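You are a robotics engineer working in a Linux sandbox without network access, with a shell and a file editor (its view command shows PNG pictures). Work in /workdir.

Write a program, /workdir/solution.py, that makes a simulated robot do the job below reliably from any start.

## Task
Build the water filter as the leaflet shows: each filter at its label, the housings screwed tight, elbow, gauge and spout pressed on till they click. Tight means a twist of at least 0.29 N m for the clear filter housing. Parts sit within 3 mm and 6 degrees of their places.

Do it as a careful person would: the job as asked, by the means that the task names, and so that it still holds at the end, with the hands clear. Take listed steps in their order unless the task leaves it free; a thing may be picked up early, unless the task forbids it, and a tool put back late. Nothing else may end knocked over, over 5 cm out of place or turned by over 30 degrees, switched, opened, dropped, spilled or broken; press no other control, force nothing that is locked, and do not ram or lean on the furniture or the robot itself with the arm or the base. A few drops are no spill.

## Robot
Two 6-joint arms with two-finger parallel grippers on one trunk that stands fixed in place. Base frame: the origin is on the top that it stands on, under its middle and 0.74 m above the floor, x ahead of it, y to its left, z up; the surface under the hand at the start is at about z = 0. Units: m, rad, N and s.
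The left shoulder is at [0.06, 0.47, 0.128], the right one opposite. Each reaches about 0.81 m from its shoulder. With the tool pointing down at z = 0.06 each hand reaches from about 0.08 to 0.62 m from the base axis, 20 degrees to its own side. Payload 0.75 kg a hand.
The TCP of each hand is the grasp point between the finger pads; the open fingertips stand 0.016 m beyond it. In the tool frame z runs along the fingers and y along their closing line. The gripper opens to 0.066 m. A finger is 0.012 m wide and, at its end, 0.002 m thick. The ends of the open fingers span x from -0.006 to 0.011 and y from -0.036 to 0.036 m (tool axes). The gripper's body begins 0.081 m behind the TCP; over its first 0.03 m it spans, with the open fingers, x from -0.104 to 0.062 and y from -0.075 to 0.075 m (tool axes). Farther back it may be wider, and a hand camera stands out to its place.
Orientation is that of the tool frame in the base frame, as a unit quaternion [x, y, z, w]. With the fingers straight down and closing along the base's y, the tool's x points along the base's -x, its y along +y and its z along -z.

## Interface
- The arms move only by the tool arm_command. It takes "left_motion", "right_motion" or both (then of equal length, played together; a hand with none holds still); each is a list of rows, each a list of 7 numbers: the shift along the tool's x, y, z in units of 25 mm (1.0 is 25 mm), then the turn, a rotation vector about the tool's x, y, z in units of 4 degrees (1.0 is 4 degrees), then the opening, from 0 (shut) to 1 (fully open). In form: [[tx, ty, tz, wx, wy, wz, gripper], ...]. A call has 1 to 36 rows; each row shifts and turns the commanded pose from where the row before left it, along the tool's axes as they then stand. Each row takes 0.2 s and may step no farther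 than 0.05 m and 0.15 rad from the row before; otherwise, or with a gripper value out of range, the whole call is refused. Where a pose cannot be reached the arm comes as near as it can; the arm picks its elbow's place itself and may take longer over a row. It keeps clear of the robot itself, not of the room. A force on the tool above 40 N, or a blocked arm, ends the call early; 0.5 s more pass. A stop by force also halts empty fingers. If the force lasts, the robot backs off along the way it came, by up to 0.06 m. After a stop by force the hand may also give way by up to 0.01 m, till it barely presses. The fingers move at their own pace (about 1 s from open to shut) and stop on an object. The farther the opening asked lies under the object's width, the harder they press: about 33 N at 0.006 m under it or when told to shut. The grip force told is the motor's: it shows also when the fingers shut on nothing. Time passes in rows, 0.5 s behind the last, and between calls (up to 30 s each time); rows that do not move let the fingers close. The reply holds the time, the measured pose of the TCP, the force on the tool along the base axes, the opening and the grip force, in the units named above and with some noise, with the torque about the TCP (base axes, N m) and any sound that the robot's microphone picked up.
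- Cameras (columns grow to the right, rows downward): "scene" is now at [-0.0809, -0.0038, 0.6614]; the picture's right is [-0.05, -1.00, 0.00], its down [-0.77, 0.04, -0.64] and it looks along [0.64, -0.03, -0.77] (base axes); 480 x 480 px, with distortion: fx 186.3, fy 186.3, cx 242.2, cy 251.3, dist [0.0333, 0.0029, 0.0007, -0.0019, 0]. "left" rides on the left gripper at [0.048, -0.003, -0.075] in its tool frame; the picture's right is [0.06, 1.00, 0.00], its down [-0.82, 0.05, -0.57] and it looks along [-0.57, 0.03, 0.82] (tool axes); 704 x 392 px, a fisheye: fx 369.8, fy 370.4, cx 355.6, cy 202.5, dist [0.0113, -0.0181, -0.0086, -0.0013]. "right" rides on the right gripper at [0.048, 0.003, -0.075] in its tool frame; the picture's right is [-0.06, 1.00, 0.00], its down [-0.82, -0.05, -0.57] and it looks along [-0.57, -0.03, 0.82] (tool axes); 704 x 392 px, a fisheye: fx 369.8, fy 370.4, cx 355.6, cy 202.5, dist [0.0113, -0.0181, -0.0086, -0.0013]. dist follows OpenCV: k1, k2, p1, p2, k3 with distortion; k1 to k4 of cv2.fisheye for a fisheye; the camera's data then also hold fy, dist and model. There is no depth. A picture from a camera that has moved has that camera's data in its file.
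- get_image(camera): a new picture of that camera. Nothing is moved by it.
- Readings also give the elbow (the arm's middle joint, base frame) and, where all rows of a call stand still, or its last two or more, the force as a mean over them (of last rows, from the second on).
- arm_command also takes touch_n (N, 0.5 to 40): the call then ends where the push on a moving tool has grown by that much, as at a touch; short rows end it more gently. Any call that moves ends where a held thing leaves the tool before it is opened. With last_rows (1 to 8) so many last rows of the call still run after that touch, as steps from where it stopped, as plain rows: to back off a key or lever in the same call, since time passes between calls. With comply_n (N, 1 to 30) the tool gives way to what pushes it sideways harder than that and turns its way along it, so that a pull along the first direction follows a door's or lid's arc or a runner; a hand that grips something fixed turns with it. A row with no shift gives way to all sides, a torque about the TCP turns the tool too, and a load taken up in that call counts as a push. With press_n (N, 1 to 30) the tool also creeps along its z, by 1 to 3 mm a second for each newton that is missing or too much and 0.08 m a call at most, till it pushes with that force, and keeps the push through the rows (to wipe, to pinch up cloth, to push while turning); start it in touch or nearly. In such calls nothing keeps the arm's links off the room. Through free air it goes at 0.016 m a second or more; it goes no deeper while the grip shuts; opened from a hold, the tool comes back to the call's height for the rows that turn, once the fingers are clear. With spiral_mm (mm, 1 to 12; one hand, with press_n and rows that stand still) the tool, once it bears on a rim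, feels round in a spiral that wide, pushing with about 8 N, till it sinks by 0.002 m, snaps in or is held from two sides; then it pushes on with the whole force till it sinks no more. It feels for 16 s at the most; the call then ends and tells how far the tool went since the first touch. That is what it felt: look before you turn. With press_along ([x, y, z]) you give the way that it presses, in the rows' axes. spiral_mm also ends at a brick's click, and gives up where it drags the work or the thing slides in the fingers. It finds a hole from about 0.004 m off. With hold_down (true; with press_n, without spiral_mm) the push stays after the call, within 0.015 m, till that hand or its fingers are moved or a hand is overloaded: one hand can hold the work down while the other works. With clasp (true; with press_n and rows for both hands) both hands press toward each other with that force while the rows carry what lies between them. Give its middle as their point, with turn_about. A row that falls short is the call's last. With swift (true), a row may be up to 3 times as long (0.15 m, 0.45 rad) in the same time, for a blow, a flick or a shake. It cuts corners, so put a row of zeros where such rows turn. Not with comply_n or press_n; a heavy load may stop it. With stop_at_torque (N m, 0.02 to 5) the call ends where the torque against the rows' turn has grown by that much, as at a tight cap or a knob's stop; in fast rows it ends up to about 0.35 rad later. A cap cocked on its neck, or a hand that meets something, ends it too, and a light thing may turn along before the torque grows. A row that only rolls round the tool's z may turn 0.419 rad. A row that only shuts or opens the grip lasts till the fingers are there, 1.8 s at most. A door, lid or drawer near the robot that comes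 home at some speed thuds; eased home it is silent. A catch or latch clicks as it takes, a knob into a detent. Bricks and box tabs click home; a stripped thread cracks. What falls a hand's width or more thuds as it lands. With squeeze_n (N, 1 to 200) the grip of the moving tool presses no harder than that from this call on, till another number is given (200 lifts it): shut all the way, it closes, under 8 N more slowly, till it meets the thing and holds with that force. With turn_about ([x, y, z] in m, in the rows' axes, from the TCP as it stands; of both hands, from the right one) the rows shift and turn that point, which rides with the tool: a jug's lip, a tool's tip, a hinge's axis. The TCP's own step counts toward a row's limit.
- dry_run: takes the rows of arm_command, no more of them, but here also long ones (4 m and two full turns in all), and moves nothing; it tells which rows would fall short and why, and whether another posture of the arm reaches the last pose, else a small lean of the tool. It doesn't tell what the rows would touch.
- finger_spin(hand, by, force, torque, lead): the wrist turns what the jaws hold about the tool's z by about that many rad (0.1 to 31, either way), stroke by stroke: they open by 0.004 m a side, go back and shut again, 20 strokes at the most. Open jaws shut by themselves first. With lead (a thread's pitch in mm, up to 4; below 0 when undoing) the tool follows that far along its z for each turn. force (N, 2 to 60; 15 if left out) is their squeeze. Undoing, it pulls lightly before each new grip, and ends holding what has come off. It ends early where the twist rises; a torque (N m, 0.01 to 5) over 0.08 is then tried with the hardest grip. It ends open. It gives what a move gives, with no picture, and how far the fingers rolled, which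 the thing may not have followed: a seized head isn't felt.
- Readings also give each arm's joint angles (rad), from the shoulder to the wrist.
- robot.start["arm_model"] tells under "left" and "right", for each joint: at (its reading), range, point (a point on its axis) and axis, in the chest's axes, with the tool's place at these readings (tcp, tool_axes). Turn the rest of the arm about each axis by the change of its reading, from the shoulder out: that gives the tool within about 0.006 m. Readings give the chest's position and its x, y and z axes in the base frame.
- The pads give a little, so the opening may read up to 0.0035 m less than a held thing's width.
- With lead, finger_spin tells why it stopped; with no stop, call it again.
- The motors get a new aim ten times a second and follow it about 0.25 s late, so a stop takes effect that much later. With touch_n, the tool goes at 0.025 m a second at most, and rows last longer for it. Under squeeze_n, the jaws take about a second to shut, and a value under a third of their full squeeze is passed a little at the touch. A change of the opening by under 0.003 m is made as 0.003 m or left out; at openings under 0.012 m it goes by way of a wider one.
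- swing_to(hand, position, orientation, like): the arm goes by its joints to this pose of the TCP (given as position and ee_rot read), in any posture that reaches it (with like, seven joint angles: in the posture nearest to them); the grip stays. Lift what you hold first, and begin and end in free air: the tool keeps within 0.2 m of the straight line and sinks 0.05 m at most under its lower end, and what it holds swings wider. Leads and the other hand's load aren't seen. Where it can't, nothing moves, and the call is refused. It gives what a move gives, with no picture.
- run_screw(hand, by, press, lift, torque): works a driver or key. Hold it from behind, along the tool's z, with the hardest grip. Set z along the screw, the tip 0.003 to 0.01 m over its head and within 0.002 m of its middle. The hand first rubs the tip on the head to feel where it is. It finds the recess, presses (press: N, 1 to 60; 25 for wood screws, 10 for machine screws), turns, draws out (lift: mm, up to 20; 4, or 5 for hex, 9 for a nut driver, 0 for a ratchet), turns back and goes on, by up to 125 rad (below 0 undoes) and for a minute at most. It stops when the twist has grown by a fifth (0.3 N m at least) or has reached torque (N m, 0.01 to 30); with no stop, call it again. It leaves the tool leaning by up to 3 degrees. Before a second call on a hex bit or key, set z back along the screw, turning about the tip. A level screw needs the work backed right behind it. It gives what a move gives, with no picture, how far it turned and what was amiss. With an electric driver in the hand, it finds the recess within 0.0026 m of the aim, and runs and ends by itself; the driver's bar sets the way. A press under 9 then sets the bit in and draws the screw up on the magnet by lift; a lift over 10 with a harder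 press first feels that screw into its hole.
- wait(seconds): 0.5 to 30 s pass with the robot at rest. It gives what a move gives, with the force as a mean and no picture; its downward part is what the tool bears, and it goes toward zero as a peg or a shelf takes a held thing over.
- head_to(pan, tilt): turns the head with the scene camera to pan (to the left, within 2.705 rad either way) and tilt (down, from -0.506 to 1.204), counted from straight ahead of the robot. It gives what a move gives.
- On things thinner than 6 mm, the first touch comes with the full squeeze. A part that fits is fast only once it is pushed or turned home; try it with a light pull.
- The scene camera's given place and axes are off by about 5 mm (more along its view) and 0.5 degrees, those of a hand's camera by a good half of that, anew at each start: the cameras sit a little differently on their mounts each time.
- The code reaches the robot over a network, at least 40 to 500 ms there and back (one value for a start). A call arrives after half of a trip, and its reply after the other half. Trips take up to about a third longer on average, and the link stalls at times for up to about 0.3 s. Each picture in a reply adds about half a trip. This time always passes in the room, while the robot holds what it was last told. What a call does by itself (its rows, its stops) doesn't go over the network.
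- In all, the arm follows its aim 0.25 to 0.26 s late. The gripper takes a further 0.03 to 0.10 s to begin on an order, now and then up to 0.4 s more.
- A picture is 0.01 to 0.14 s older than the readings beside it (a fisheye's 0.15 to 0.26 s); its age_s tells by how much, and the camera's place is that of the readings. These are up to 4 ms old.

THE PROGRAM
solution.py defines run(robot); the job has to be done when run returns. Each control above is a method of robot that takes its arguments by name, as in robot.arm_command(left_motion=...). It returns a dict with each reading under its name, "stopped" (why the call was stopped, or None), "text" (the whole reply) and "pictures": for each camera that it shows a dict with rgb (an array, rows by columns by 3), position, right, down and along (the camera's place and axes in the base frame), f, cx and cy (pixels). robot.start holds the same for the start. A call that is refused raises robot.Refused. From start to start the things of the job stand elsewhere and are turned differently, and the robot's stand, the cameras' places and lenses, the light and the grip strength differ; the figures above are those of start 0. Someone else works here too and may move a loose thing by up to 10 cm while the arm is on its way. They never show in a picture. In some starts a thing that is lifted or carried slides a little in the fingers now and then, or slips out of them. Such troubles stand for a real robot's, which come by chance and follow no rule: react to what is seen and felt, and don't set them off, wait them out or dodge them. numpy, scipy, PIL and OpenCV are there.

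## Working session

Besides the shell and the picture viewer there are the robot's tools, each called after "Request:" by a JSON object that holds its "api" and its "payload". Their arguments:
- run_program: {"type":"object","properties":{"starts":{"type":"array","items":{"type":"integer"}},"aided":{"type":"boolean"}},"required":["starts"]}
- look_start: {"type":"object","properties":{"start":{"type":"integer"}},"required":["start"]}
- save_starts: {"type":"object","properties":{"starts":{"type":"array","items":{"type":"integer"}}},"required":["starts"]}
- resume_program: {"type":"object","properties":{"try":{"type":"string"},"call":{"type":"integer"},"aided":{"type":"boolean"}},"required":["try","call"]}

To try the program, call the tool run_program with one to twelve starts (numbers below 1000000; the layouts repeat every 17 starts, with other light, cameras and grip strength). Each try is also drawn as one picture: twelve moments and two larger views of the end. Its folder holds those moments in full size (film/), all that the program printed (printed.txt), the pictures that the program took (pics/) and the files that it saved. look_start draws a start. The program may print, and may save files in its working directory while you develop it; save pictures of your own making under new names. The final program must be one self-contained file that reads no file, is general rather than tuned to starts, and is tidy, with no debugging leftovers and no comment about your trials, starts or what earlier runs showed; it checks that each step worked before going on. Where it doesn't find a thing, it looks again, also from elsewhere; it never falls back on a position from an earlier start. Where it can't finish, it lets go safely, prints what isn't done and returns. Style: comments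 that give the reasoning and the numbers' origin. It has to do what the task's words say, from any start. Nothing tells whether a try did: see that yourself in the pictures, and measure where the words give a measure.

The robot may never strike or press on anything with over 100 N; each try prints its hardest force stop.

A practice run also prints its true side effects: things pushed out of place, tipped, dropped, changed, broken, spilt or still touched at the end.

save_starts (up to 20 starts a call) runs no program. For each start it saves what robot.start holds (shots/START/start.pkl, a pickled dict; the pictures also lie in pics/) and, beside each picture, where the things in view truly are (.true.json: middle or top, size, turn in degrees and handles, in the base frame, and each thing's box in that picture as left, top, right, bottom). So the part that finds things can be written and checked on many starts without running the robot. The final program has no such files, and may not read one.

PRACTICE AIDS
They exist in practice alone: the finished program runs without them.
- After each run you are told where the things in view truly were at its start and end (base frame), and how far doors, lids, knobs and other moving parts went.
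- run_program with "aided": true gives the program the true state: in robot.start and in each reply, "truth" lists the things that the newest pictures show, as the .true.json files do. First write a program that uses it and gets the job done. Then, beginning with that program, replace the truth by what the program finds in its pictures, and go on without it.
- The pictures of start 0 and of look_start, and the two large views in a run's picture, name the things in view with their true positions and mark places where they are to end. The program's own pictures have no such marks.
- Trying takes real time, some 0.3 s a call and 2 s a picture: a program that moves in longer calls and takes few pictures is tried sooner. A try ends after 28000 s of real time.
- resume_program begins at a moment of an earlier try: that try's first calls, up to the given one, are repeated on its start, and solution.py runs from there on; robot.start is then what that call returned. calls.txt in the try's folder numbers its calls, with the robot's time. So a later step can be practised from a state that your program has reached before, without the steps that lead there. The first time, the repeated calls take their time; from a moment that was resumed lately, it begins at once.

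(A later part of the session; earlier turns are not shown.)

```bash
cd /workdir && cat src/30_arm.py src/40_room.py
```

```text
# ------------------------------------------------------------------ arms

ROW_UNITS = np.repeat([25 * MM, 4 * DEG], 3)
HAND_SKIN = np.vstack([skin(HAND[:2], 14 * MM), skin(HAND[2:], 24 * MM)])


class Trouble(Exception):
    """Something didn't go as planned; the step is tried again from how things then stand."""


class Link:
    """The robot, with its latest readings and whether a fitting has clicked (and not popped off)."""

    def __init__(self, robot):
        self.robot = robot
        self.state = dict(robot.start)
        self.clicked = False

    def call(self, name, **arguments):
        try:
            reply = getattr(self.robot, name)(**arguments)
        except self.robot.Refused as refusal:
            raise Trouble(f"a call was refused: {refusal}") from refusal
        self.state.update(reply)
        for line in reply["text"].splitlines():
            for sound in re.findall("snap|click|pop", line) if line.startswith("heard") else ():
                self.clicked = sound != "pop"
        return reply


def camera_pose(picture):
    pose = shift(*picture["position"])
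    axes = np.array([picture["right"], picture["down"], picture["along"]]).T
    pose[:3, :3] = Rotation.from_matrix(axes).as_matrix()
    return pose


def rows_for(step):
    """A step of the tool as one row, or as several where one may not go that far."""
    vector = np.round(to_vector(step), 7)
    if norm(vector[:3]) < 0.049 and norm(vector[3:]) < (0.148 if vector[:5].any() else 0.415):
        return [vector / ROW_UNITS]
    half = from_vector(vector / 2)
    return rows_for(half) + rows_for(inverse(half) @ step)


class Arm:
    """One arm: its kinematics, their calibration, the room it takes and its basic moves.

    Joints: waist, shoulder, elbow, forearm roll, wrist pitch, wrist roll, the rolls counted
    as on the right arm. Poses given to and by an Arm are true ones, not the motors' readings.
    errors: 6 joint offsets, the shoulder's shift and turn, the camera's shift and turn.
    """

    STIFFNESS = np.array([65, 215, 410, 52, 75, 9.0])  # N m / rad, measured against a fixed grip

    def __init__(self, link, side):
        self.link, self.side = link, side
        model = link.state["arm_model"][side]
        real = [0, 1, 3, 4, 5, 6]                      # the third joint listed cannot move
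        points = np.array(model["point"]) + link.state["chest position"]
        way = model["axis"][0][2]
        self.real, self.sign = real, np.array([way, 1, 1, way, 1, way])
        self.ends = np.array(model["range"])[real] + [0.02, -0.02]
        self.shoulder = points[1]
        self.upper = norm(points[3] - points[1])
        self.fore = norm(points[5] - points[3])
        self.hand = norm(np.array(model["tcp"]) - model["point"][5])
        waist = way * model["at"][0]
        out = (points[3] - points[1]) @ [np.cos(waist), np.sin(waist), 0]
        self.crook = np.arctan2(out, points[3, 2] - points[1, 2]) - model["at"][1]
        # Plans keep short of the joints' ends, of a straight elbow and of where the wrist flips.
        self.limits = self.ends + [0.08, -0.08]
        self.limits[2:5] = [self.crook + 0.28, 2.6], [-2.4, 2.4], [0.3, 2.1]
        tool = self.chain(np.array(model["at"])[real] * self.sign)[-1]
        self.mount = inverse(tool) @ camera_pose(link.state["pictures"][side])
        self.errors = np.zeros(18)
        self.gap = OPEN                                # as commanded
        self.slack = np.zeros(6)                       # command less reading less sag
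        self.held, self.hold, self.grip = None, None, None   # what, its pose in the tool, how
        self.goal, self.shunned = self.q, []           # postures: the latest, and troublesome ones

    # ---- kinematics

    def chain(self, q):
        """Poses of elbow, wrist and tool as the motors would read them."""
        q = np.moveaxis(q, -1, 0)
        elbow = (shift(*self.shoulder) @ turn("z", q[0]) @ turn("y", q[1] + self.crook)
                 @ shift(z=self.upper))
        wrist = elbow @ turn("y", q[2] - self.crook) @ shift(z=self.fore)
        tool = wrist @ turn("z", q[3]) @ turn("y", q[4]) @ turn("z", q[5]) @ shift(z=self.hand)
        return elbow, wrist, tool

    def unchain(self, tool, least_bend=0.0):
        """Inverse of chain, elbow up. A pose out of reach is drawn in at the same height."""
        x, y, z = np.moveaxis(tool[..., :3, 3] - self.hand * tool[..., :3, 2] - self.shoulder, -1, 0)
        squares, product = self.upper ** 2 + self.fore ** 2, 2 * self.upper * self.fore
        bend = np.arccos(np.clip((x * x + y * y + z * z - squares) / product, -1, np.cos(least_bend)))
        span = np.sqrt(squares + product * np.cos(bend))
        waist = np.arctan2(y, x)
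        lean = (np.arccos(np.minimum(z / span, 1))
                - np.arctan2(self.fore * np.sin(bend), self.upper + self.fore * np.cos(bend)))
        rest = turn("y", -lean - bend) @ turn("z", -waist) @ tool
        return np.stack([waist, lean - self.crook, bend + self.crook,
                         np.arctan2(rest[..., 1, 2], rest[..., 0, 2]),
                         np.arccos(np.clip(rest[..., 2, 2], -1, 1)),
                         np.arctan2(rest[..., 2, 1], -rest[..., 2, 0])], -1)

    def root(self):
        return shift(*self.shoulder) @ from_vector(self.errors[6:12]) @ shift(*-self.shoulder)

    def tool_at(self, q):
        return self.root() @ self.chain(q + self.errors[:6])[-1]

    def eye(self):
        """The camera's pose in the tool's frame."""
        return shift(*self.errors[12:15]) @ self.mount @ from_vector(np.r_[0, 0, 0, self.errors[15:]])

    def joints_near(self, tool):
        """Joint readings that put the tool as near to that pose as it comes."""
        return np.clip(self.unchain(inverse(self.root()) @ tool, 0.18) - self.errors[:6], *self.ends.T)

    def joints_for(self, tool):
        """Joint readings that put the tool there; NaN where no plan should count on it."""
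        q = self.joints_near(tool)
        allowed = ((q > self.limits[:, 0]) & (q < self.limits[:, 1])).all(-1, keepdims=True)
        return np.where(allowed, q, np.nan)

    # ---- readings

    def reading(self, name):
        return np.array(self.link.state[f"{self.side}_{name}"])

    @property
    def q(self):
        """Joint angles; the position reading has finer steps than the angles, so it is used."""
        tool = self.chain(self.reading("joint angles")[self.real] * self.sign)[-1]
        tool[:3, 3] = self.reading("position")
        return self.unchain(tool)

    @property
    def tool(self):
        return self.tool_at(self.q)

    def support(self):
        """How hard something bears the hand up. The shoulder's torque tells it to 3 N; the
        force reading as a whole has more of the joints' friction in it."""
        lever = self.reading("position") - self.shoulder
        torque = np.cross(lever, self.reading("wrist_force")) + self.reading("moment")
        return torque @ np.cross(lever, UP) / norm(lever[:2]) ** 2

    # ---- the room it takes

    def bones(self, q):
        """Shoulder, elbow and wrist points."""
        elbow, wrist, _ = (self.root() @ pose for pose in self.chain(q + self.errors[:6]))
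        return self.shoulder + 0 * elbow[..., :3, 3], elbow[..., :3, 3], wrist[..., :3, 3]

    def solids(self, q=None):
        q = self.q if q is None else q
        tool, (shoulder, elbow, wrist) = self.tool_at(q), np.array(self.bones(q)) / MM
        half = self.reading("finger_gap") / 2 / MM
        fingers = [box(x, side * (half + np.array(y)), z) for side in (1, -1) for x, y, z in
                   (((-10, 14), (0, 9), (-10, 14)), ((-25, 27), (3, 23), (-74, -10)))]
        return ([(tool @ pose, size) for pose, size in HAND + fingers]
                + [rod(shoulder, elbow, 50), rod(elbow, wrist, 40)])

    def burdened(self, q=None):
        """Its solids, and those of what it holds."""
        q = self.q if q is None else q
        load = self.held.kind.solids if self.held else []
        return self.solids(q) + [(self.tool_at(q) @ self.hold @ pose, size) for pose, size in load]

    def sees(self, point):
        """Whether a point is well within its camera's picture, and near enough to measure."""
        x, y, z = apply(inverse(self.tool @ self.eye()), [point])[0]
        return np.hypot(x, y) < 0.6 * z and z < 0.36

    def clearance(self, q, solids, gap=None, load=True):
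        """Least distance from arm, hand and load to the solids, for each joint vector."""
        gap = self.reading("finger_gap") if gap is None else gap
        points = np.vstack([finger(1, gap), finger(-1, gap), HAND_SKIN])
        allowance = 5 * MM * (points[:, 2] > 0)        # fingertips are meant to come close
        if load and self.held:
            points = np.vstack([points, apply(self.hold, self.held.kind.skin)])
            allowance = np.pad(allowance, (0, len(points) - len(allowance)))
        shoulder, elbow, wrist = self.bones(q)
        links = np.concatenate([np.linspace((shoulder + elbow) / 2, elbow, 4, axis=-2),
                                np.linspace(elbow, wrist, 10, axis=-2)], -2)
        return np.minimum((distance(apply(self.tool_at(q), points), solids, 0.04) + allowance).min(-1),
                          distance(links, solids, 0.08).min(-1) - 0.04)

    # ---- moves

    def sag(self, q):
        """Command less reading in the middle of the dead band: gravity bends the servos."""
        sag = np.zeros(np.shape(q))
        sag[..., 1] = -0.036 * norm(self.chain(q)[1][..., :2, 3] - self.shoulder[:2])
        sag[..., 2] = -0.007
        return sag

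    def dead_band(self):
        """How far a joint's command must lead before friction lets it move (rad): a little
        under what small steps to and fro show, so as never to overshoot."""
        return np.array([0.002, -0.72 * self.sag(self.q)[1], 0.005, 0.0023, 0.0026, 0.0024])

    def give(self, q, point):
        """How far the command must lead for each newton that the arm pushes down at a point."""
        moved = self.tool_at(q + 1e-5 * np.eye(6)) @ inverse(self.tool_at(q))
        return (point[2] - apply(moved, [point])[:, 0, 2]) / 1e-5 / self.STIFFNESS

    def bearing_down(self, q, point, force):
        """The command with which the arm at q pushes straight down, against its own friction."""
        return q + [0, 0.01, 0.002, 0, 0, 0] + force * self.give(q, point)

    def send(self, rows, **options):
        rows = [[*map(float, row), self.gap / OPEN] for row in rows]
        for first in range(0, len(rows), 36):
            stopped = self.link.call("arm_command", **{self.side + "_motion": rows[first:first + 36]},
                                     **options)["stopped"]
            if self.held:
                self.held.pose = self.tool @ self.hold
            if stopped:
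                self.slack = np.zeros(6)
                if "spiral_mm" not in options or "left the tool" in stopped:
                    raise Trouble(f"the {self.side} arm {stopped}")

    def play(self, aims, rest=0, **options):
        """One row for each joint vector in aims, then rows at rest."""
        aims = np.vstack([self.q + self.slack, aims])
        if np.isnan(aims).any():
            raise Trouble(f"out of the {self.side} arm's reach")
        poses = self.chain(aims + self.sag(aims))[-1]
        rows = [row for step in inverse(poses[:-1]) @ poses[1:] for row in rows_for(step)]
        self.send(rows + [np.zeros(6)] * rest, **options)
        self.slack = aims[-1] - self.q

    def follow(self, path, rest=0):
        """Run through joint vectors in free air, leading each joint by its dead band. What
        the joints fall short beyond that, the next move makes up."""
        band, slack, aims = self.dead_band(), self.slack, []
        steps = np.diff(np.vstack([self.q, path]), axis=0)
        for q, step in zip(path, steps):
            slack = np.clip(slack + band * step / 0.001, -band, band)
            aims.append(q + slack)
        self.play(aims, rest)
        self.slack = np.where(np.abs(steps[-1]) > 0.01, slack, np.clip(self.slack, -band, band))

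    def line(self, tool, step=15 * MM, rest=0):
        """Straight move of the tool, so far a row; it is drawn in where the reach ends."""
        start = self.tool
        way = to_vector(inverse(start) @ tool)
        count = int(max(norm(way[:3]) / step, norm(way[3:]) / 0.1)) + 1
        poses = np.array([blend(start, tool, (k + 1) / count) for k in range(count)])
        self.follow(self.joints_near(poses), rest)

    def creep(self, tool, point=PAD, across=1 * MM, height=1.5 * MM, step=np.inf, firm=7):
        """Correct until a point of the tool's frame is where that pose puts it, sinking by at
        most step at a time, or until something bears the hand up with firm newtons.
        Gives how far above its goal the point has stayed."""
        goal = apply(tool, [point])[0]
        for left in range(12, -1, -1):
            miss = apply(self.tool, [point])[0] - goal
            LOG("    creep", miss / MM, "sup %.1f" % self.support(), "bend %.2f" % (self.q[2] - self.crook), self.slack[1:3] * 1000)  #DEV
            if self.support() > firm:
                self.ease()
                break
            # Each correction lands about 0.5 mm off, so the later ones are judged more mildly.
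            mild = 1 + max(7 - left, 0) / 7
            if not left or (abs(miss[2]) < mild * height and norm(miss[:2]) < mild * across):
                break
            aside = miss[:2] * (norm(miss[:2]) < across)
            self.line(shift(*aside, max(miss[2] - step, 0)) @ tool, 4 * MM)
        return miss[2]

    def ease(self):
        """Take back, bit by bit, the part of the command that only presses."""
        for _ in range(4):
            if self.support() > 4:
                self.play([self.q + self.slack - 0.6 * self.support() * self.give(self.q, self.tool[:3, 3])])
                LOG("    ease", self.tool[:3, 3] / MM, "sup %.1f" % self.support())  #DEV

    def feel_for_hole(self):
        """Rub what rests on an edge round in a spiral, till it sinks."""
        before = self.tool  #DEV
        self.send(np.zeros((3, 6)), spiral_mm=3, press_n=5, press_along=(-self.tool[2, :3]).tolist())
        LOG("    spiral", (self.tool - before)[:3, 3] / MM, self.reading("wrist_force"), "sup %.1f" % self.support())  #DEV
        self.slack = self.bearing_down(self.q, self.tool[:3, 3], self.support() / 2) - self.q
        self.ease()

    def arc(self, centre, angle):
        """Joint vectors that turn the tool about an upright axis, starting where it is."""
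        tool = self.tool
        rolling = tool[2, 2] < -np.cos(4 * DEG) and norm(tool[:2, 3] - centre[:2]) < 3 * MM
        angles = np.linspace(0, angle, int(abs(angle) / (0.25 if rolling else 0.125)) + 2)
        if rolling:
            return np.clip(self.q - np.outer(angles, np.eye(6)[5]), *self.ends.T)
        return self.joints_near(shift(*centre) @ turn("z", angles) @ shift(*-centre) @ tool)

    def twist(self):
        """The torque against a clockwise turn: the lesser of what is read about the vertical and
        of what the wrist's roll, the joint with the least friction, makes of it."""
        moment, axis = self.reading("moment"), self.chain(self.q)[-1][:3, 2]
        return min(moment[2], moment @ axis / axis[2])

    def jaws(self, gap, **options):
        self.gap = gap
        self.play([self.q + self.slack], **options)
        return float(self.reading("finger_gap"))


# ------------------------------------------------------------------ ways through the room
# Choices are made by cost: about 1 for a mild drawback, infinite for the impossible.

# The table, the wall behind it, and the scene camera's pole with its foot.
FURNITURE = [box((-200, 750), (-900, 900), (-100, 0)), box((745, 900), (-900, 900), (0, 900)),
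             post(62, 0, 35), post(38, 0, 700)]
TALLEST = 200                                          # mm: the spout in its tray
CEILING, RUNG = 0.43, 0.012                            # how high a hand may climb, and in what steps
SWERVES = shift(*np.vstack([np.zeros(3)] + [AROUND[::3, :3, 0] * way * MM for way in (8, 16)]).T)
# Bulges of a way across, in waist, shoulder and elbow: they lead round the pole and the other arm.
DETOURS = sorted(lattice((0, -0.25, 0.25, -0.5, 0.5), (0, -0.3), (0, 0.4), [0], [0], [0]), key=norm)
SLIDE = 24 * MM                                        # how far a load may slide down in the fingers
AIM = 22 * DEG                                         # from the tool's z, just over the fingertips


class Room:
    """What is known to stand where, and how the arms get about between it."""

    def __init__(self, robot):
        self.link = Link(robot)
        self.arms = [Arm(self.link, side) for side in ("left", "right")]
        self.things = []
        self.unseen = [box((185, 750), (-600, 600), (0, TALLEST))]    # taken as full till looked at

    def other(self, arm):
        return self.arms[arm is self.arms[0]]

    def solids(self, *without):
        held = [arm.held for arm in self.arms]
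        return FURNITURE + self.unseen + [
            solid for thing in self.things if thing not in (*without, *held) for solid in thing.solids()]

    def effort(self, arm, q):
        """The cost of postures: a long way there, a twisted or straight wrist, a straight elbow,
        or having given trouble before."""
        cost = (0.2 * np.abs(q - arm.q).max(-1) + 0.4 * np.abs(q[..., 3])
                + 3 * np.maximum(0.6 - q[..., 4], 0) + 4 * np.maximum(0.6 + arm.crook - q[..., 2], 0)
                + sum(2 * (np.abs(q - bad).max(-1) < 0.4) for bad in arm.shunned))
        unfolded = norm((arm.bones(q)[2] - arm.shoulder)[..., :2]) > 0.15
        return np.where(unfolded, cost, np.inf)

    def crowd(self, cost, arm, postures, solids, gap=None, least=4 * MM, ample=15 * MM):
        """Add to each cost what the tightest of its postures costs."""
        room = np.where(np.isfinite(cost), ample, 0)
        for q in postures:
            room[np.isnan(q[..., 0])] = 0
            left = room > least
            if left.any():
                room[left] = np.minimum(room[left], arm.clearance(q[left], solids, gap, load=False))
        return np.where(room > least, cost + 3 * ((ample - room) / (ample - least)) ** 2, np.inf)

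    @staticmethod
    def climb(arm, q, solids, gap):
        """Postures from q upward as far as is free, and the room at each. Where something is
        overhead, or the end of the reach draws the hand toward something, it swerves."""
        path, room, tool = [q], [arm.clearance(q, solids, gap)], arm.tool_at(q)
        enough = min(room[0], 12 * MM) - 0.5 * MM
        for height in np.arange(tool[2, 3] + RUNG, CEILING, RUNG):
            tool[:3, 3] = *arm.tool_at(path[-1])[:2, 3], height
            choices = np.clip(arm.joints_near(SWERVES @ tool), path[-1] - 0.2, path[-1] + 0.2)
            free = arm.clearance(choices[:1], solids, gap)
            if free[0] < enough:
                free = np.minimum(arm.clearance(choices, solids, gap), enough + 3 * MM)
            if free.max() < min(3 * MM, room[0] - MM):     # going up or down is that exact
                break
            path.append(choices[free.argmax()])
            room.append(free.max())
        return np.array(path), np.array(room)

    def route(self, arm, goal):
        """Rows of joint angles: up, across as low as is clear, and down; or None."""
        solids, gap = self.solids() + self.other(arm).burdened(), None if arm.held else OPEN
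        (up, up_room), (down, down_room) = (self.climb(arm, q, solids, gap) for q in (arm.q, goal))
        heights = [arm.tool_at(leg)[:, 2, 3] for leg in (up, down)]
        levels = [*np.arange(min(heights[0][0], heights[1][0]), CEILING, 3 * RUNG), CEILING]
        for detour, slide in itertools.product(DETOURS, (SLIDE, 0) if arm.held else (0,)):
            for level in levels[::-4][::-1] if detour.any() else levels:
                i, j = (np.abs(leg - level).argmin() for leg in heights)
                count = int((np.abs(up[i] - down[j]) + 2 * np.abs(detour)) @ [40, 30, 25, 12, 12, 6]) + 2
                across = np.linspace(up[i], down[j], count)
                across = np.clip(across + np.outer(np.sin(np.linspace(0, np.pi, count)), detour), *arm.ends.T)
                room = arm.clearance(across, solids, gap)
                if slide:
                    load = apply(shift(z=-slide) @ arm.tool_at(across) @ arm.hold, arm.held.kind.skin)
                    room = np.minimum(room, distance(load, solids).min(1) + 12 * MM)
                # 15 mm are wanted, and nearer the ends what can be gained from the room there.
                gain = (2 * np.arange(count) - 1) * MM
                if (room >= np.minimum(np.minimum(room[0] + gain, room[-1] + gain[::-1]), 15 * MM)).all():
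                    if detour.any() or (arm.held and not slide): LOG("  detour", detour, slide)  #DEV
                    return self.pace(arm, np.vstack([up[:i], across, down[:j][::-1]]),
                                     np.r_[up_room[:i], room, down_room[:j][::-1]])
        LOG("  no route", arm.side, room.min() / MM, len(up), len(down), "from", arm.q, "to", goal, "ends", up_room[0] / MM, down_room[0] / MM)  #DEV
        return None

    @staticmethod
    def pace(arm, path, room):
        """Cut a path into rows: within a row's limits, and the shorter the less room there is."""
        tools = arm.tool_at(path)
        steps = np.array([to_vector(step) for step in inverse(tools[:-1]) @ tools[1:]])
        speed = np.clip(np.minimum(room[:-1], room[1:]) / 0.03, 0.35, 1)
        rows = np.max([norm(steps[:, :3]) / 0.038 / speed, norm(steps[:, 3:]) / 0.125,
                       np.abs(np.diff(path, axis=0)).max(1) / 0.16], 0)
        rows = np.r_[0, np.cumsum(rows + 1e-9)]
        ticks = np.linspace(0, rows[-1], int(rows[-1]) + 2)[1:]
        return np.transpose([np.interp(ticks, rows, joint) for joint in path.T])

    def go(self, arm, goal, rest=2):
        """Move to a posture; the rest at the end outlasts the age of the next picture."""
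        path, arm.goal = self.route(arm, goal), goal
        if path is None:
            self.park(self.other(arm))
            path = self.route(arm, goal)
        self.travel(arm, path, rest)

    @staticmethod
    def travel(arm, path, rest):
        if path is None:
            raise Trouble(f"no clear way for the {arm.side} arm")
        arm.follow(path, rest)
        if norm((arm.tool - arm.tool_at(path[-1]))[:3, 3]) > 0.02:
            raise Trouble(f"the {arm.side} arm fell short")

    def park(self, arm):
        """Straight ahead of its shoulder and over everything, out of the scene camera's way."""
        goal = arm.joints_near(pinch((300, arm.shoulder[1] / MM, 280), 0, 0))
        if np.abs(goal - arm.q).max() > 0.1:
            self.travel(arm, self.route(arm, goal), 0)

    def make_room(self, arm, postures):
        if arm.clearance(np.array(postures), self.other(arm).burdened(), OPEN).min() < 20 * MM:
            self.park(self.other(arm))

    def face(self, arm, marks, span, elevation, azimuth=None, roll=0, subject=None, coming=()):
        """Point a hand's camera at some marks, from as near to the given span and direction
        (degrees) as can be, clear of the solids that are coming. Gives whether it could."""
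        choices = lattice(range(0, 360, 20), (20, 32, 44, 56, 68, 78), (1, 1.25, 1.6))
        around, down, farther = choices.T
        eyes = (shift(*np.mean(marks, 0)) @ turn("z", around * DEG) @ turn("y", (90 + down) * DEG)
                @ shift(z=-span * farther))
        q = arm.joints_for(eyes @ turn("z", roll * DEG) @ turn("y", AIM) @ shift(*-arm.eye()[:3, 3]))
        cost = self.effort(arm, q) + 5 * (farther - 1) + np.abs(down - elevation) / 15
        if azimuth is not None:
            cost += np.abs(wrap((around - azimuth) * DEG)) / (25 * DEG)
        cost = self.crowd(cost, arm, [q], self.solids(), OPEN, 16 * MM, 30 * MM)
        others = self.other(arm).burdened() + list(coming)
        cost = self.crowd(cost, arm, [q], others, OPEN, 25 * MM, 39 * MM)
        left = np.argsort(cost)[:80]
        screens = [solid for thing in self.things if thing is not subject for solid in thing.solids()]
        sight = in_sight(np.array(marks), eyes[left, None, :3, 3], screens + others).mean(1)
        cost[left] += 10 * (1 - sight)
        for best in sorted(left, key=cost.item)[:6]:
            path = self.route(arm, q[best]) if np.isfinite(cost[best]) else None
            if path is not None:
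                LOG("  face", arm.side, choices[best], "cost %.1f" % cost[best])  #DEV
                arm.gap, arm.goal = OPEN, q[best]
                self.travel(arm, path, 2)
                return True
        LOG("  face", arm.side, "NONE")  #DEV
        return False
```

```bash
cd /workdir && cat src/50_lookout.py
```

```text
# ------------------------------------------------------------------ finding things

# How large an arm's errors are likely to be (see Arm), from the robot's description.
LIKELY_ERRORS = np.array([20, 15, 15, 50, 40, 15, 8, 8, 3, 7, 7, 7, 4, 4, 4, 6, 6, 3]) / 1000
# Views of the base that between them move every joint: the point looked at along the base (m),
# span (m), elevation, azimuth from the shoulder's direction, and the camera's roll (degrees).
CALIBRATION_VIEWS = [(0, 0.30, 68, 0, 0), (0, 0.19, 78, 0, 120), (0.05, 0.18, 32, 50, 0),
                     (0, 0.18, 20, 0, 0), (-0.05, 0.18, 32, -50, 0), (0, 0.17, 78, 0, -120)]
# The base's sockets look alike: one may be taken for its neighbour, and the row for its reverse.
MIX_UPS = (shift(np.array([[0], [-0.09], [0.09]])) @ turn("z", [0, np.pi])).reshape(-1, 4, 4)
LEFT_OVER = spread(3, 2, 0.4, 0.6)                     # of the arms' errors, after the calibration


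def span_of(half, step):
    return np.linspace(-half, half, 2 * int(round(half / step)) + 1)


def by_colour(colours):
    """The indices of the white, the black and the orange one among three colours."""
    logs = np.log(colours)
    orange = np.argmax(logs[:, 0] - logs[:, 2])
    black, white = [k for k in np.argsort(logs.sum(1)) if k != orange]
    return white, black, orange


class Lookout(Room):
    """Finds the things, and keeps track of them."""

    def __init__(self, robot):
        super().__init__(robot)
        self.base, self.leaflet = Thing("base", BASE), Thing("leaflet", LEAFLET)
        self.trays = [Thing("left tray", LEFT_TRAY), Thing("right tray", RIGHT_TRAY)]
        self.rings, self.filters, self.housings = (
            [Thing(name, kind) for _ in SOCKETS]
            for name, kind in (("ring", RING), ("filter", FILTER), ("housing", HOUSING)))
        self.fittings = [Thing("elbow", ELBOW), Thing("gauge", GAUGE), Thing("spout", SPOUT)]
        self.things = [self.base, self.leaflet, *self.trays, *self.rings, *self.filters,
                       *self.housings, *self.fittings]
        self.mounted = set()                           # what has been put on the base
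        self.astray = set()                            # what isn't where it was last seen
        self.labels = None                             # their colours

    def look(self, arm):
        picture = self.link.call("get_image", camera=arm.side)["pictures"][arm.side]
        tool = arm.tool_at(arm.unchain(camera_pose(picture) @ inverse(arm.mount)))
        view = View(picture, tool @ arm.eye(),
                    [apply(tool, finger(side, arm.reading("finger_gap"))) for side in (1, -1)])
        view.screens = self.other(arm).solids()
        return view

    def best_fit(self, thing, guesses, loose, views, reaches, expected=()):
        """Fit from each guess, leave the thing at the best result and give that Fit. If poses are
        expected (the likeliest first), a result needs the more evidence the farther it is from them."""
        best = -np.inf
        for guess in guesses:
            thing.pose = guess
            prior = nearest(expected, guess, loose)
            result = fit([(thing, prior, loose)], views, self.things, reaches)
            merit = result.evidence - 4 * np.log1p(norm(difference(thing.pose, prior) / loose) ** 2 / 6)
            merit -= 2 * any(prior is pose for pose in expected[1:])
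            if merit > best:
                best, chosen = merit, (result, thing.pose)
        result, thing.pose = chosen
        return result

    # ---- the large things, and the arms' errors

    def overview(self):
        """Base, trays and leaflet, to about a centimetre, from the scene camera."""
        for arm in self.arms:
            self.park(arm)
        picture = self.link.call("get_image", camera="scene")["pictures"]["scene"]
        views = [View(picture, camera_pose(picture))]
        spots = shift(*lattice(np.arange(0.1, 0.6, 0.006), span_of(0.4, 0.006)).T)
        sockets = best_poses(BASE.core, spots, views, 6 * MM, 20)
        choices = {self.base: (sockets[:, None] @ turn("z", span_of(np.pi, 0.09))).reshape(-1, 4, 4)}
        for thing, x, y in zip([*self.trays, self.leaflet], (0.35, 0.35, 0.6), (0.35, -0.35, 0)):
            grid = lattice(x + span_of(0.15, 0.01), y + span_of(0.2, 0.01), span_of(0.35, 0.07))
            choices[thing] = shift(*grid.T[:2]) @ turn("z", grid[:, 2])
        for thing, poses in choices.items():
            guesses = best_poses(thing.kind.edges, poses, views, 8 * MM, 3)
            if thing is self.base:
                guesses = (guesses[:, None] @ MIX_UPS).reshape(-1, 4, 4)
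            share = self.best_fit(thing, guesses, spread(10, 0.01, 0.01, 3), views, (3, 2)).share
            SEEN("overview", thing, share)  #DEV
            if share < 0.3:
                thing.pose = None
                raise Trouble(f"the {thing.name} isn't in sight")
        self.unseen = [box((-125, 125), (-105, 105), (0, TALLEST), tray.pose) for tray in self.trays]

    def calibrate(self):
        """Find both arms' errors from views of the base, whose shape is known."""
        sightings, colours, first = [], [], self.base.pose
        for arm, outward in zip(self.arms, (1, -1)):
            bearing = np.arctan2(*(self.base.place - arm.shoulder)[1::-1]) / DEG
            seen = 0
            for along, span, elevation, azimuth, roll in CALIBRATION_VIEWS:
                marks = apply(self.base.pose, [(along, 0, PIN * MM)])
                if self.face(arm, marks, span, elevation, bearing - outward * azimuth,
                             outward * roll, self.base):
                    view, guess = self.look(arm), self.base.pose
                    share, _, covariance, _ = self.find_base(view, (0.11, 0.04, 0.025)[min(seen, 2)])
                    SEEN("calibration", self.base, share)  #DEV
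                    if share > 0.45:
                        seen += 1
                        covariance += np.diag(spread(0.3, 0.3, 0.08, 0.08) ** 2)   # the arm's play
                        sightings.append((arm, arm.q, inverse(view.pose) @ self.base.pose,
                                          np.linalg.cholesky(inverse(covariance)).T))
                        labels = apply(self.base.pose, np.c_[LABELS, [PLATE] * 3] * MM)
                        colours.append(self.colours_at(labels, view))
                        self.explain(sightings, first)
                    else:
                        self.base.pose = guess
            if seen < 5:
                raise Trouble(f"the {arm.side} hand's camera didn't find the base")
            self.park(arm)
        self.labels = np.nanmedian(colours, 0)
        for thing in (*self.trays, self.leaflet):      # the scene camera misplaced these alike
            thing.pose = shift(*(self.base.pose - first)[:3, 3]) @ thing.pose
        SEEN("calibrated", self.base)  #DEV
        LOG("labels", self.labels.round().tolist())  #DEV

    def find_base(self, view, half, yaw=0.09):
        steps = span_of(half, 0.004)
        poses = nudge(self.base.pose, lattice(steps, steps, [0], [0], [0], span_of(yaw, 0.03)))
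        guesses = distinct(best_poses(BASE.edges, poses, [view], 4 * MM, 600), half / 4, 5)
        self.best_fit(self.base, guesses, spread(10, 10, 3, 3), [view], (14, 10, 6))
        return self.best_fit(self.base, [self.base.pose], spread(10, 10, 3, 3), [view], (4, 3))

    def explain(self, sightings, first):
        """Set the arms' errors and the base's place so that all sightings agree."""
        likely = np.r_[LIKELY_ERRORS, LIKELY_ERRORS, 0.015, 0.015, 0.03]

        def misfit(values):
            self.arms[0].errors, self.arms[1].errors, (x, y, yaw) = np.split(values * likely, [18, 36])
            self.base.pose = nudge(first, [x, y, 0, 0, 0, yaw])
            misses = [values]
            for arm, q, base, weight in sightings:
                misses.append(weight @ difference(arm.tool_at(q) @ arm.eye() @ base, self.base.pose))
            return np.concatenate(misses)

        values = np.zeros(len(likely))
        for _ in range(3):
            misses = misfit(values)
            slopes = np.transpose([misfit(step) - misses for step in values + 1e-4 * np.eye(39)]) / 1e-4
            values = values - np.linalg.lstsq(slopes, misses, rcond=None)[0]
        worst = np.abs(misfit(values)).max()
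        LOG("  misfit %.1f" % worst, norm(misfit(values)[39:].reshape(-1, 6)).round(1))  #DEV
        if worst > 10:
            misfit(0 * values)
            raise Trouble("the views of the base disagree; it may have been moved")

    def colours_at(self, points, view):
        """NaN for points that are hidden."""
        pixels = view.project(points)[None]
        screens = view.screens + [solid for thing in self.things for solid in thing.solids()]
        shown = (sample(view.clear, pixels)[0] > 0) & in_sight(points, view.pose[:3, 3], screens)
        return np.where(shown[:, None], sample(view.colour, pixels)[0], np.nan)

    # ---- the parts

    def views_round(self, arm, place, turned=0):
        """Three steep views of a place, so that nothing stays hidden behind a neighbour."""
        bearing = np.arctan2(*(place - arm.shoulder)[1::-1]) / DEG
        return [self.look(arm) for azimuth in np.sign(arm.shoulder[1]) * np.array([95, 0, -95])
                if self.face(arm, [[*place[:2], 0.03]], 0.32, 68, bearing + azimuth + turned)]

    def masked(self, views, thing):
        """The views, less what the tall parts in front of a thing hide."""
        return [view.without(skin([solid]) for other in self.filters + self.housings
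                             if other is not thing for solid in other.solids(opaque=True))
                for view in views]

    def search(self, thing, views, place, half):
        """Look for a part round a place, where no other is known to be. Gives whether it's found,
        and then moves the cameras so that they agree on it."""
        kind, last, masked = thing.kind, thing.pose, self.masked(views, thing)
        heights = [FLOOR / 2 * MM] + [RAILS * MM] * (kind is RING)
        spots = lattice(place[0] + span_of(half, 0.004), place[1] + span_of(half, 0.004), heights)
        spots[distance(spots, self.base.solids()) < 0, 2] = PLATE * MM
        for other in self.things:
            if other is not thing and other.pose is not None and other not in self.trays:
                spots = spots[norm(spots[:, :2] - other.place[:2]) > 0.028]
        poses, results = best_poses(kind.core, shift(*spots.T), masked, 3 * MM, 400), []
        if not kind.round:
            poses = (poses[:, None] @ AROUND).reshape(-1, 4, 4)
            poses = best_poses(kind.edges, poses, masked, 3 * MM, 600)
        poses, height, lean = distinct(poses, 0.015, 7), 1, kind.lean
        if thing.home:                                 # it may have fallen onto its place, or an edge
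            poses, height, lean = [*poses, self.seat(*thing.home)], 4, 6
        for pose in poses:
            thing.pose = home_in(kind.core, pose, masked, spread(2, height, lean, 0), (2.5, 1.5))
            if not kind.round:
                thing.pose = home_in(kind.edges, best_turn(kind, thing.pose, masked), masked,
                                     spread(1, 1, lean / 2, 4), (2.5, 1.5))
            share, _, _, cameras = fit([(thing, thing.pose, spread(3, 2, lean, 4))], views,
                                       self.things, (4, 3, 2))
            contrast = score(kind.edges, thing.pose[None], map(View.at, masked, cameras), 1.5 * MM)[0]
            results.append((share * contrast, thing.pose, cameras))
        merit, thing.pose, cameras = max(results, key=lambda result: result[0])
        SEEN("search", thing, merit)  #DEV
        if merit < 0.27:                               # a part gives 0.32 to 0.85, clutter under 0.25
            thing.pose = last
            return False
        views[:] = map(View.at, views, cameras)
        return True

    def find(self, arm, lot, place):
        """Find these parts round a place; those not seen are sought from elsewhere, more widely."""
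        self.park(self.other(arm))
        seen = []
        for turned, half in ((0, 0.14), (35, 0.2), (-35, 0.26)):
            views = self.views_round(arm, place, turned)
            lot = [thing for thing in lot if not (views and self.search(thing, views, place, half))]
            seen += views
            if not lot:
                return seen
        raise Trouble(f"the {lot[0].name} wasn't found")

    def find_again(self, thing):
        """Find a thing that has been moved, or has fallen."""
        arm = min(self.arms, key=lambda arm: norm(arm.shoulder - thing.place) + bool(arm.held))
        if thing is not self.base:
            self.find(arm, [thing], thing.place)
            self.mounted.discard(thing)
            off = thing.place - self.seat(*thing.home)[:3, 3]
            if norm(off[:2]) < 6 * MM and off[2] < 10 * MM:
                self.mounted.add(thing)
        elif self.face(arm, [thing.place + PIN * MM * UP], 0.33, 68, subject=thing):
            old = thing.pose
            share = self.find_base(self.look(arm), 0.11, 0.3).share
            new, thing.pose = thing.pose, old
            SEEN("again", thing, share)  #DEV
            if share > 0.45:
                self.move_base(on_table(new))

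    def survey(self):
        """Find every part, tall ones first, and put the filters in the order of the labels."""
        for thing in self.things[4:]:
            thing.pose = None
        views = self.find(self.arms[1], self.filters + self.fittings[::-1], self.trays[1].place)
        colours = [self.filter_colour(thing, views) for thing in self.filters]
        order = dict(zip(by_colour(self.labels), by_colour(colours)))
        self.filters = [self.filters[order[socket]] for socket in range(len(SOCKETS))]
        LOG("colours", np.round(colours).tolist(), order)  #DEV
        self.find(self.arms[0], self.housings + self.rings, self.trays[0].place)
        self.unseen = []

    def filter_colour(self, thing, views):
        """The colour of its wall, where that faces a camera."""
        colours = []
        for view in views:
            toward = view.pose[:2, 3] - thing.place[:2]
            if norm(toward) > 0.05:
                points = thing.place + lattice(*unit(toward)[:, None] * 19, range(30, 90, 10)) * MM
                colours += list(self.colours_at(points, view))
        if np.isnan(colours).all():
            raise Trouble("a filter's colour doesn't show")
        return np.nanmedian(colours, 0)

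    # ---- close looks

    def register(self, views):
        """Put the base where the first view that shows it has it, and the others in line with that."""
        old, seen = self.base.pose, {}
        for view in views:
            edges = visible_edges(self.base, view, self.things)
            if len(edges) > 20:
                guesses = old, home_in(edges, on_table(old), [view], LEFT_OVER, (3, 1.5))
                share = self.best_fit(self.base, guesses, LEFT_OVER, [view], (7, 4, 3), [on_table(old)]).share
                SEEN("    register %d" % len(edges), self.base, share)  #DEV
                if share > 0.45:
                    seen[view] = self.base.pose
                self.base.pose = old
        if not seen:
            self.astray.add(self.base)
            raise Trouble("the base isn't where it was")
        self.move_base(next(iter(seen.values())))
        return [view.at(self.base.pose @ inverse(seen.get(view, self.base.pose)) @ view.pose)
                for view in views]

    def move_base(self, pose):
        for thing in self.mounted - {arm.held for arm in self.arms}:
            thing.pose = pose @ self.on_base(thing)
        self.base.pose = pose

    def seat(self, spot, height):
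        return self.base.pose @ shift(*np.r_[spot, height] * MM)

    def on_base(self, thing):
        return inverse(self.base.pose) @ thing.pose

    def inspect(self, thing, arm, loose, or_at=()):
        """Measure a part that is close before a hand's camera, within about loose of where it is
        thought to be, or of one of these other poses. Over the base, that is measured along with
        it, so that the arms' errors drop out; there the other camera helps, if it looks that way."""
        views, below = [self.look(arm)], np.r_[thing.place[:2], PLATE * MM]
        over_base = distance(below, self.base.solids()) < 5 * MM
        if over_base:
            if self.other(arm).sees(below):
                views.append(self.look(self.other(arm)))
            views = self.register(views)
        expected = [thing.pose, *or_at]
        for loose in (loose, 2.5 * loose):
            guesses = [home_in(thing.kind.edges, pose, views, loose, (4, 2.5, 1.5)) for pose in expected]
            share = self.best_fit(thing, expected + guesses, loose, views, (7, 4, 3), expected).share
            if not thing.kind.round:                   # a fit finds its turn only from 4 degrees off
                loose = loose * [1, 1, 1, 1, 1, 3]
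                guesses = [best_turn(thing.kind, thing.pose, views),
                           *thing.pose @ turn("z", span_of(30, 5) * DEG)]
                share = self.best_fit(thing, guesses, loose, views, (4, 3), expected).share
            if over_base and share > 0.3:
                old, prior = self.base.pose, nearest(expected, thing.pose, loose)
                share = fit([(thing, prior, loose), (self.base, on_table(old), LEFT_OVER)],
                            views, self.things, (5, 3), LEFT_OVER).share
                found, base, self.base.pose = thing.pose, self.base.pose, old
                self.move_base(base)
                thing.pose = found
            SEEN("   inspect %d" % len(views), thing, share, self.base)  #DEV
            if share > 0.42:
                if arm.held is thing:
                    arm.hold = inverse(arm.tool) @ thing.pose
                return
        thing.pose = expected[0]
        self.astray.add(thing)
        raise Trouble(f"the {thing.name} isn't where it should be")
```

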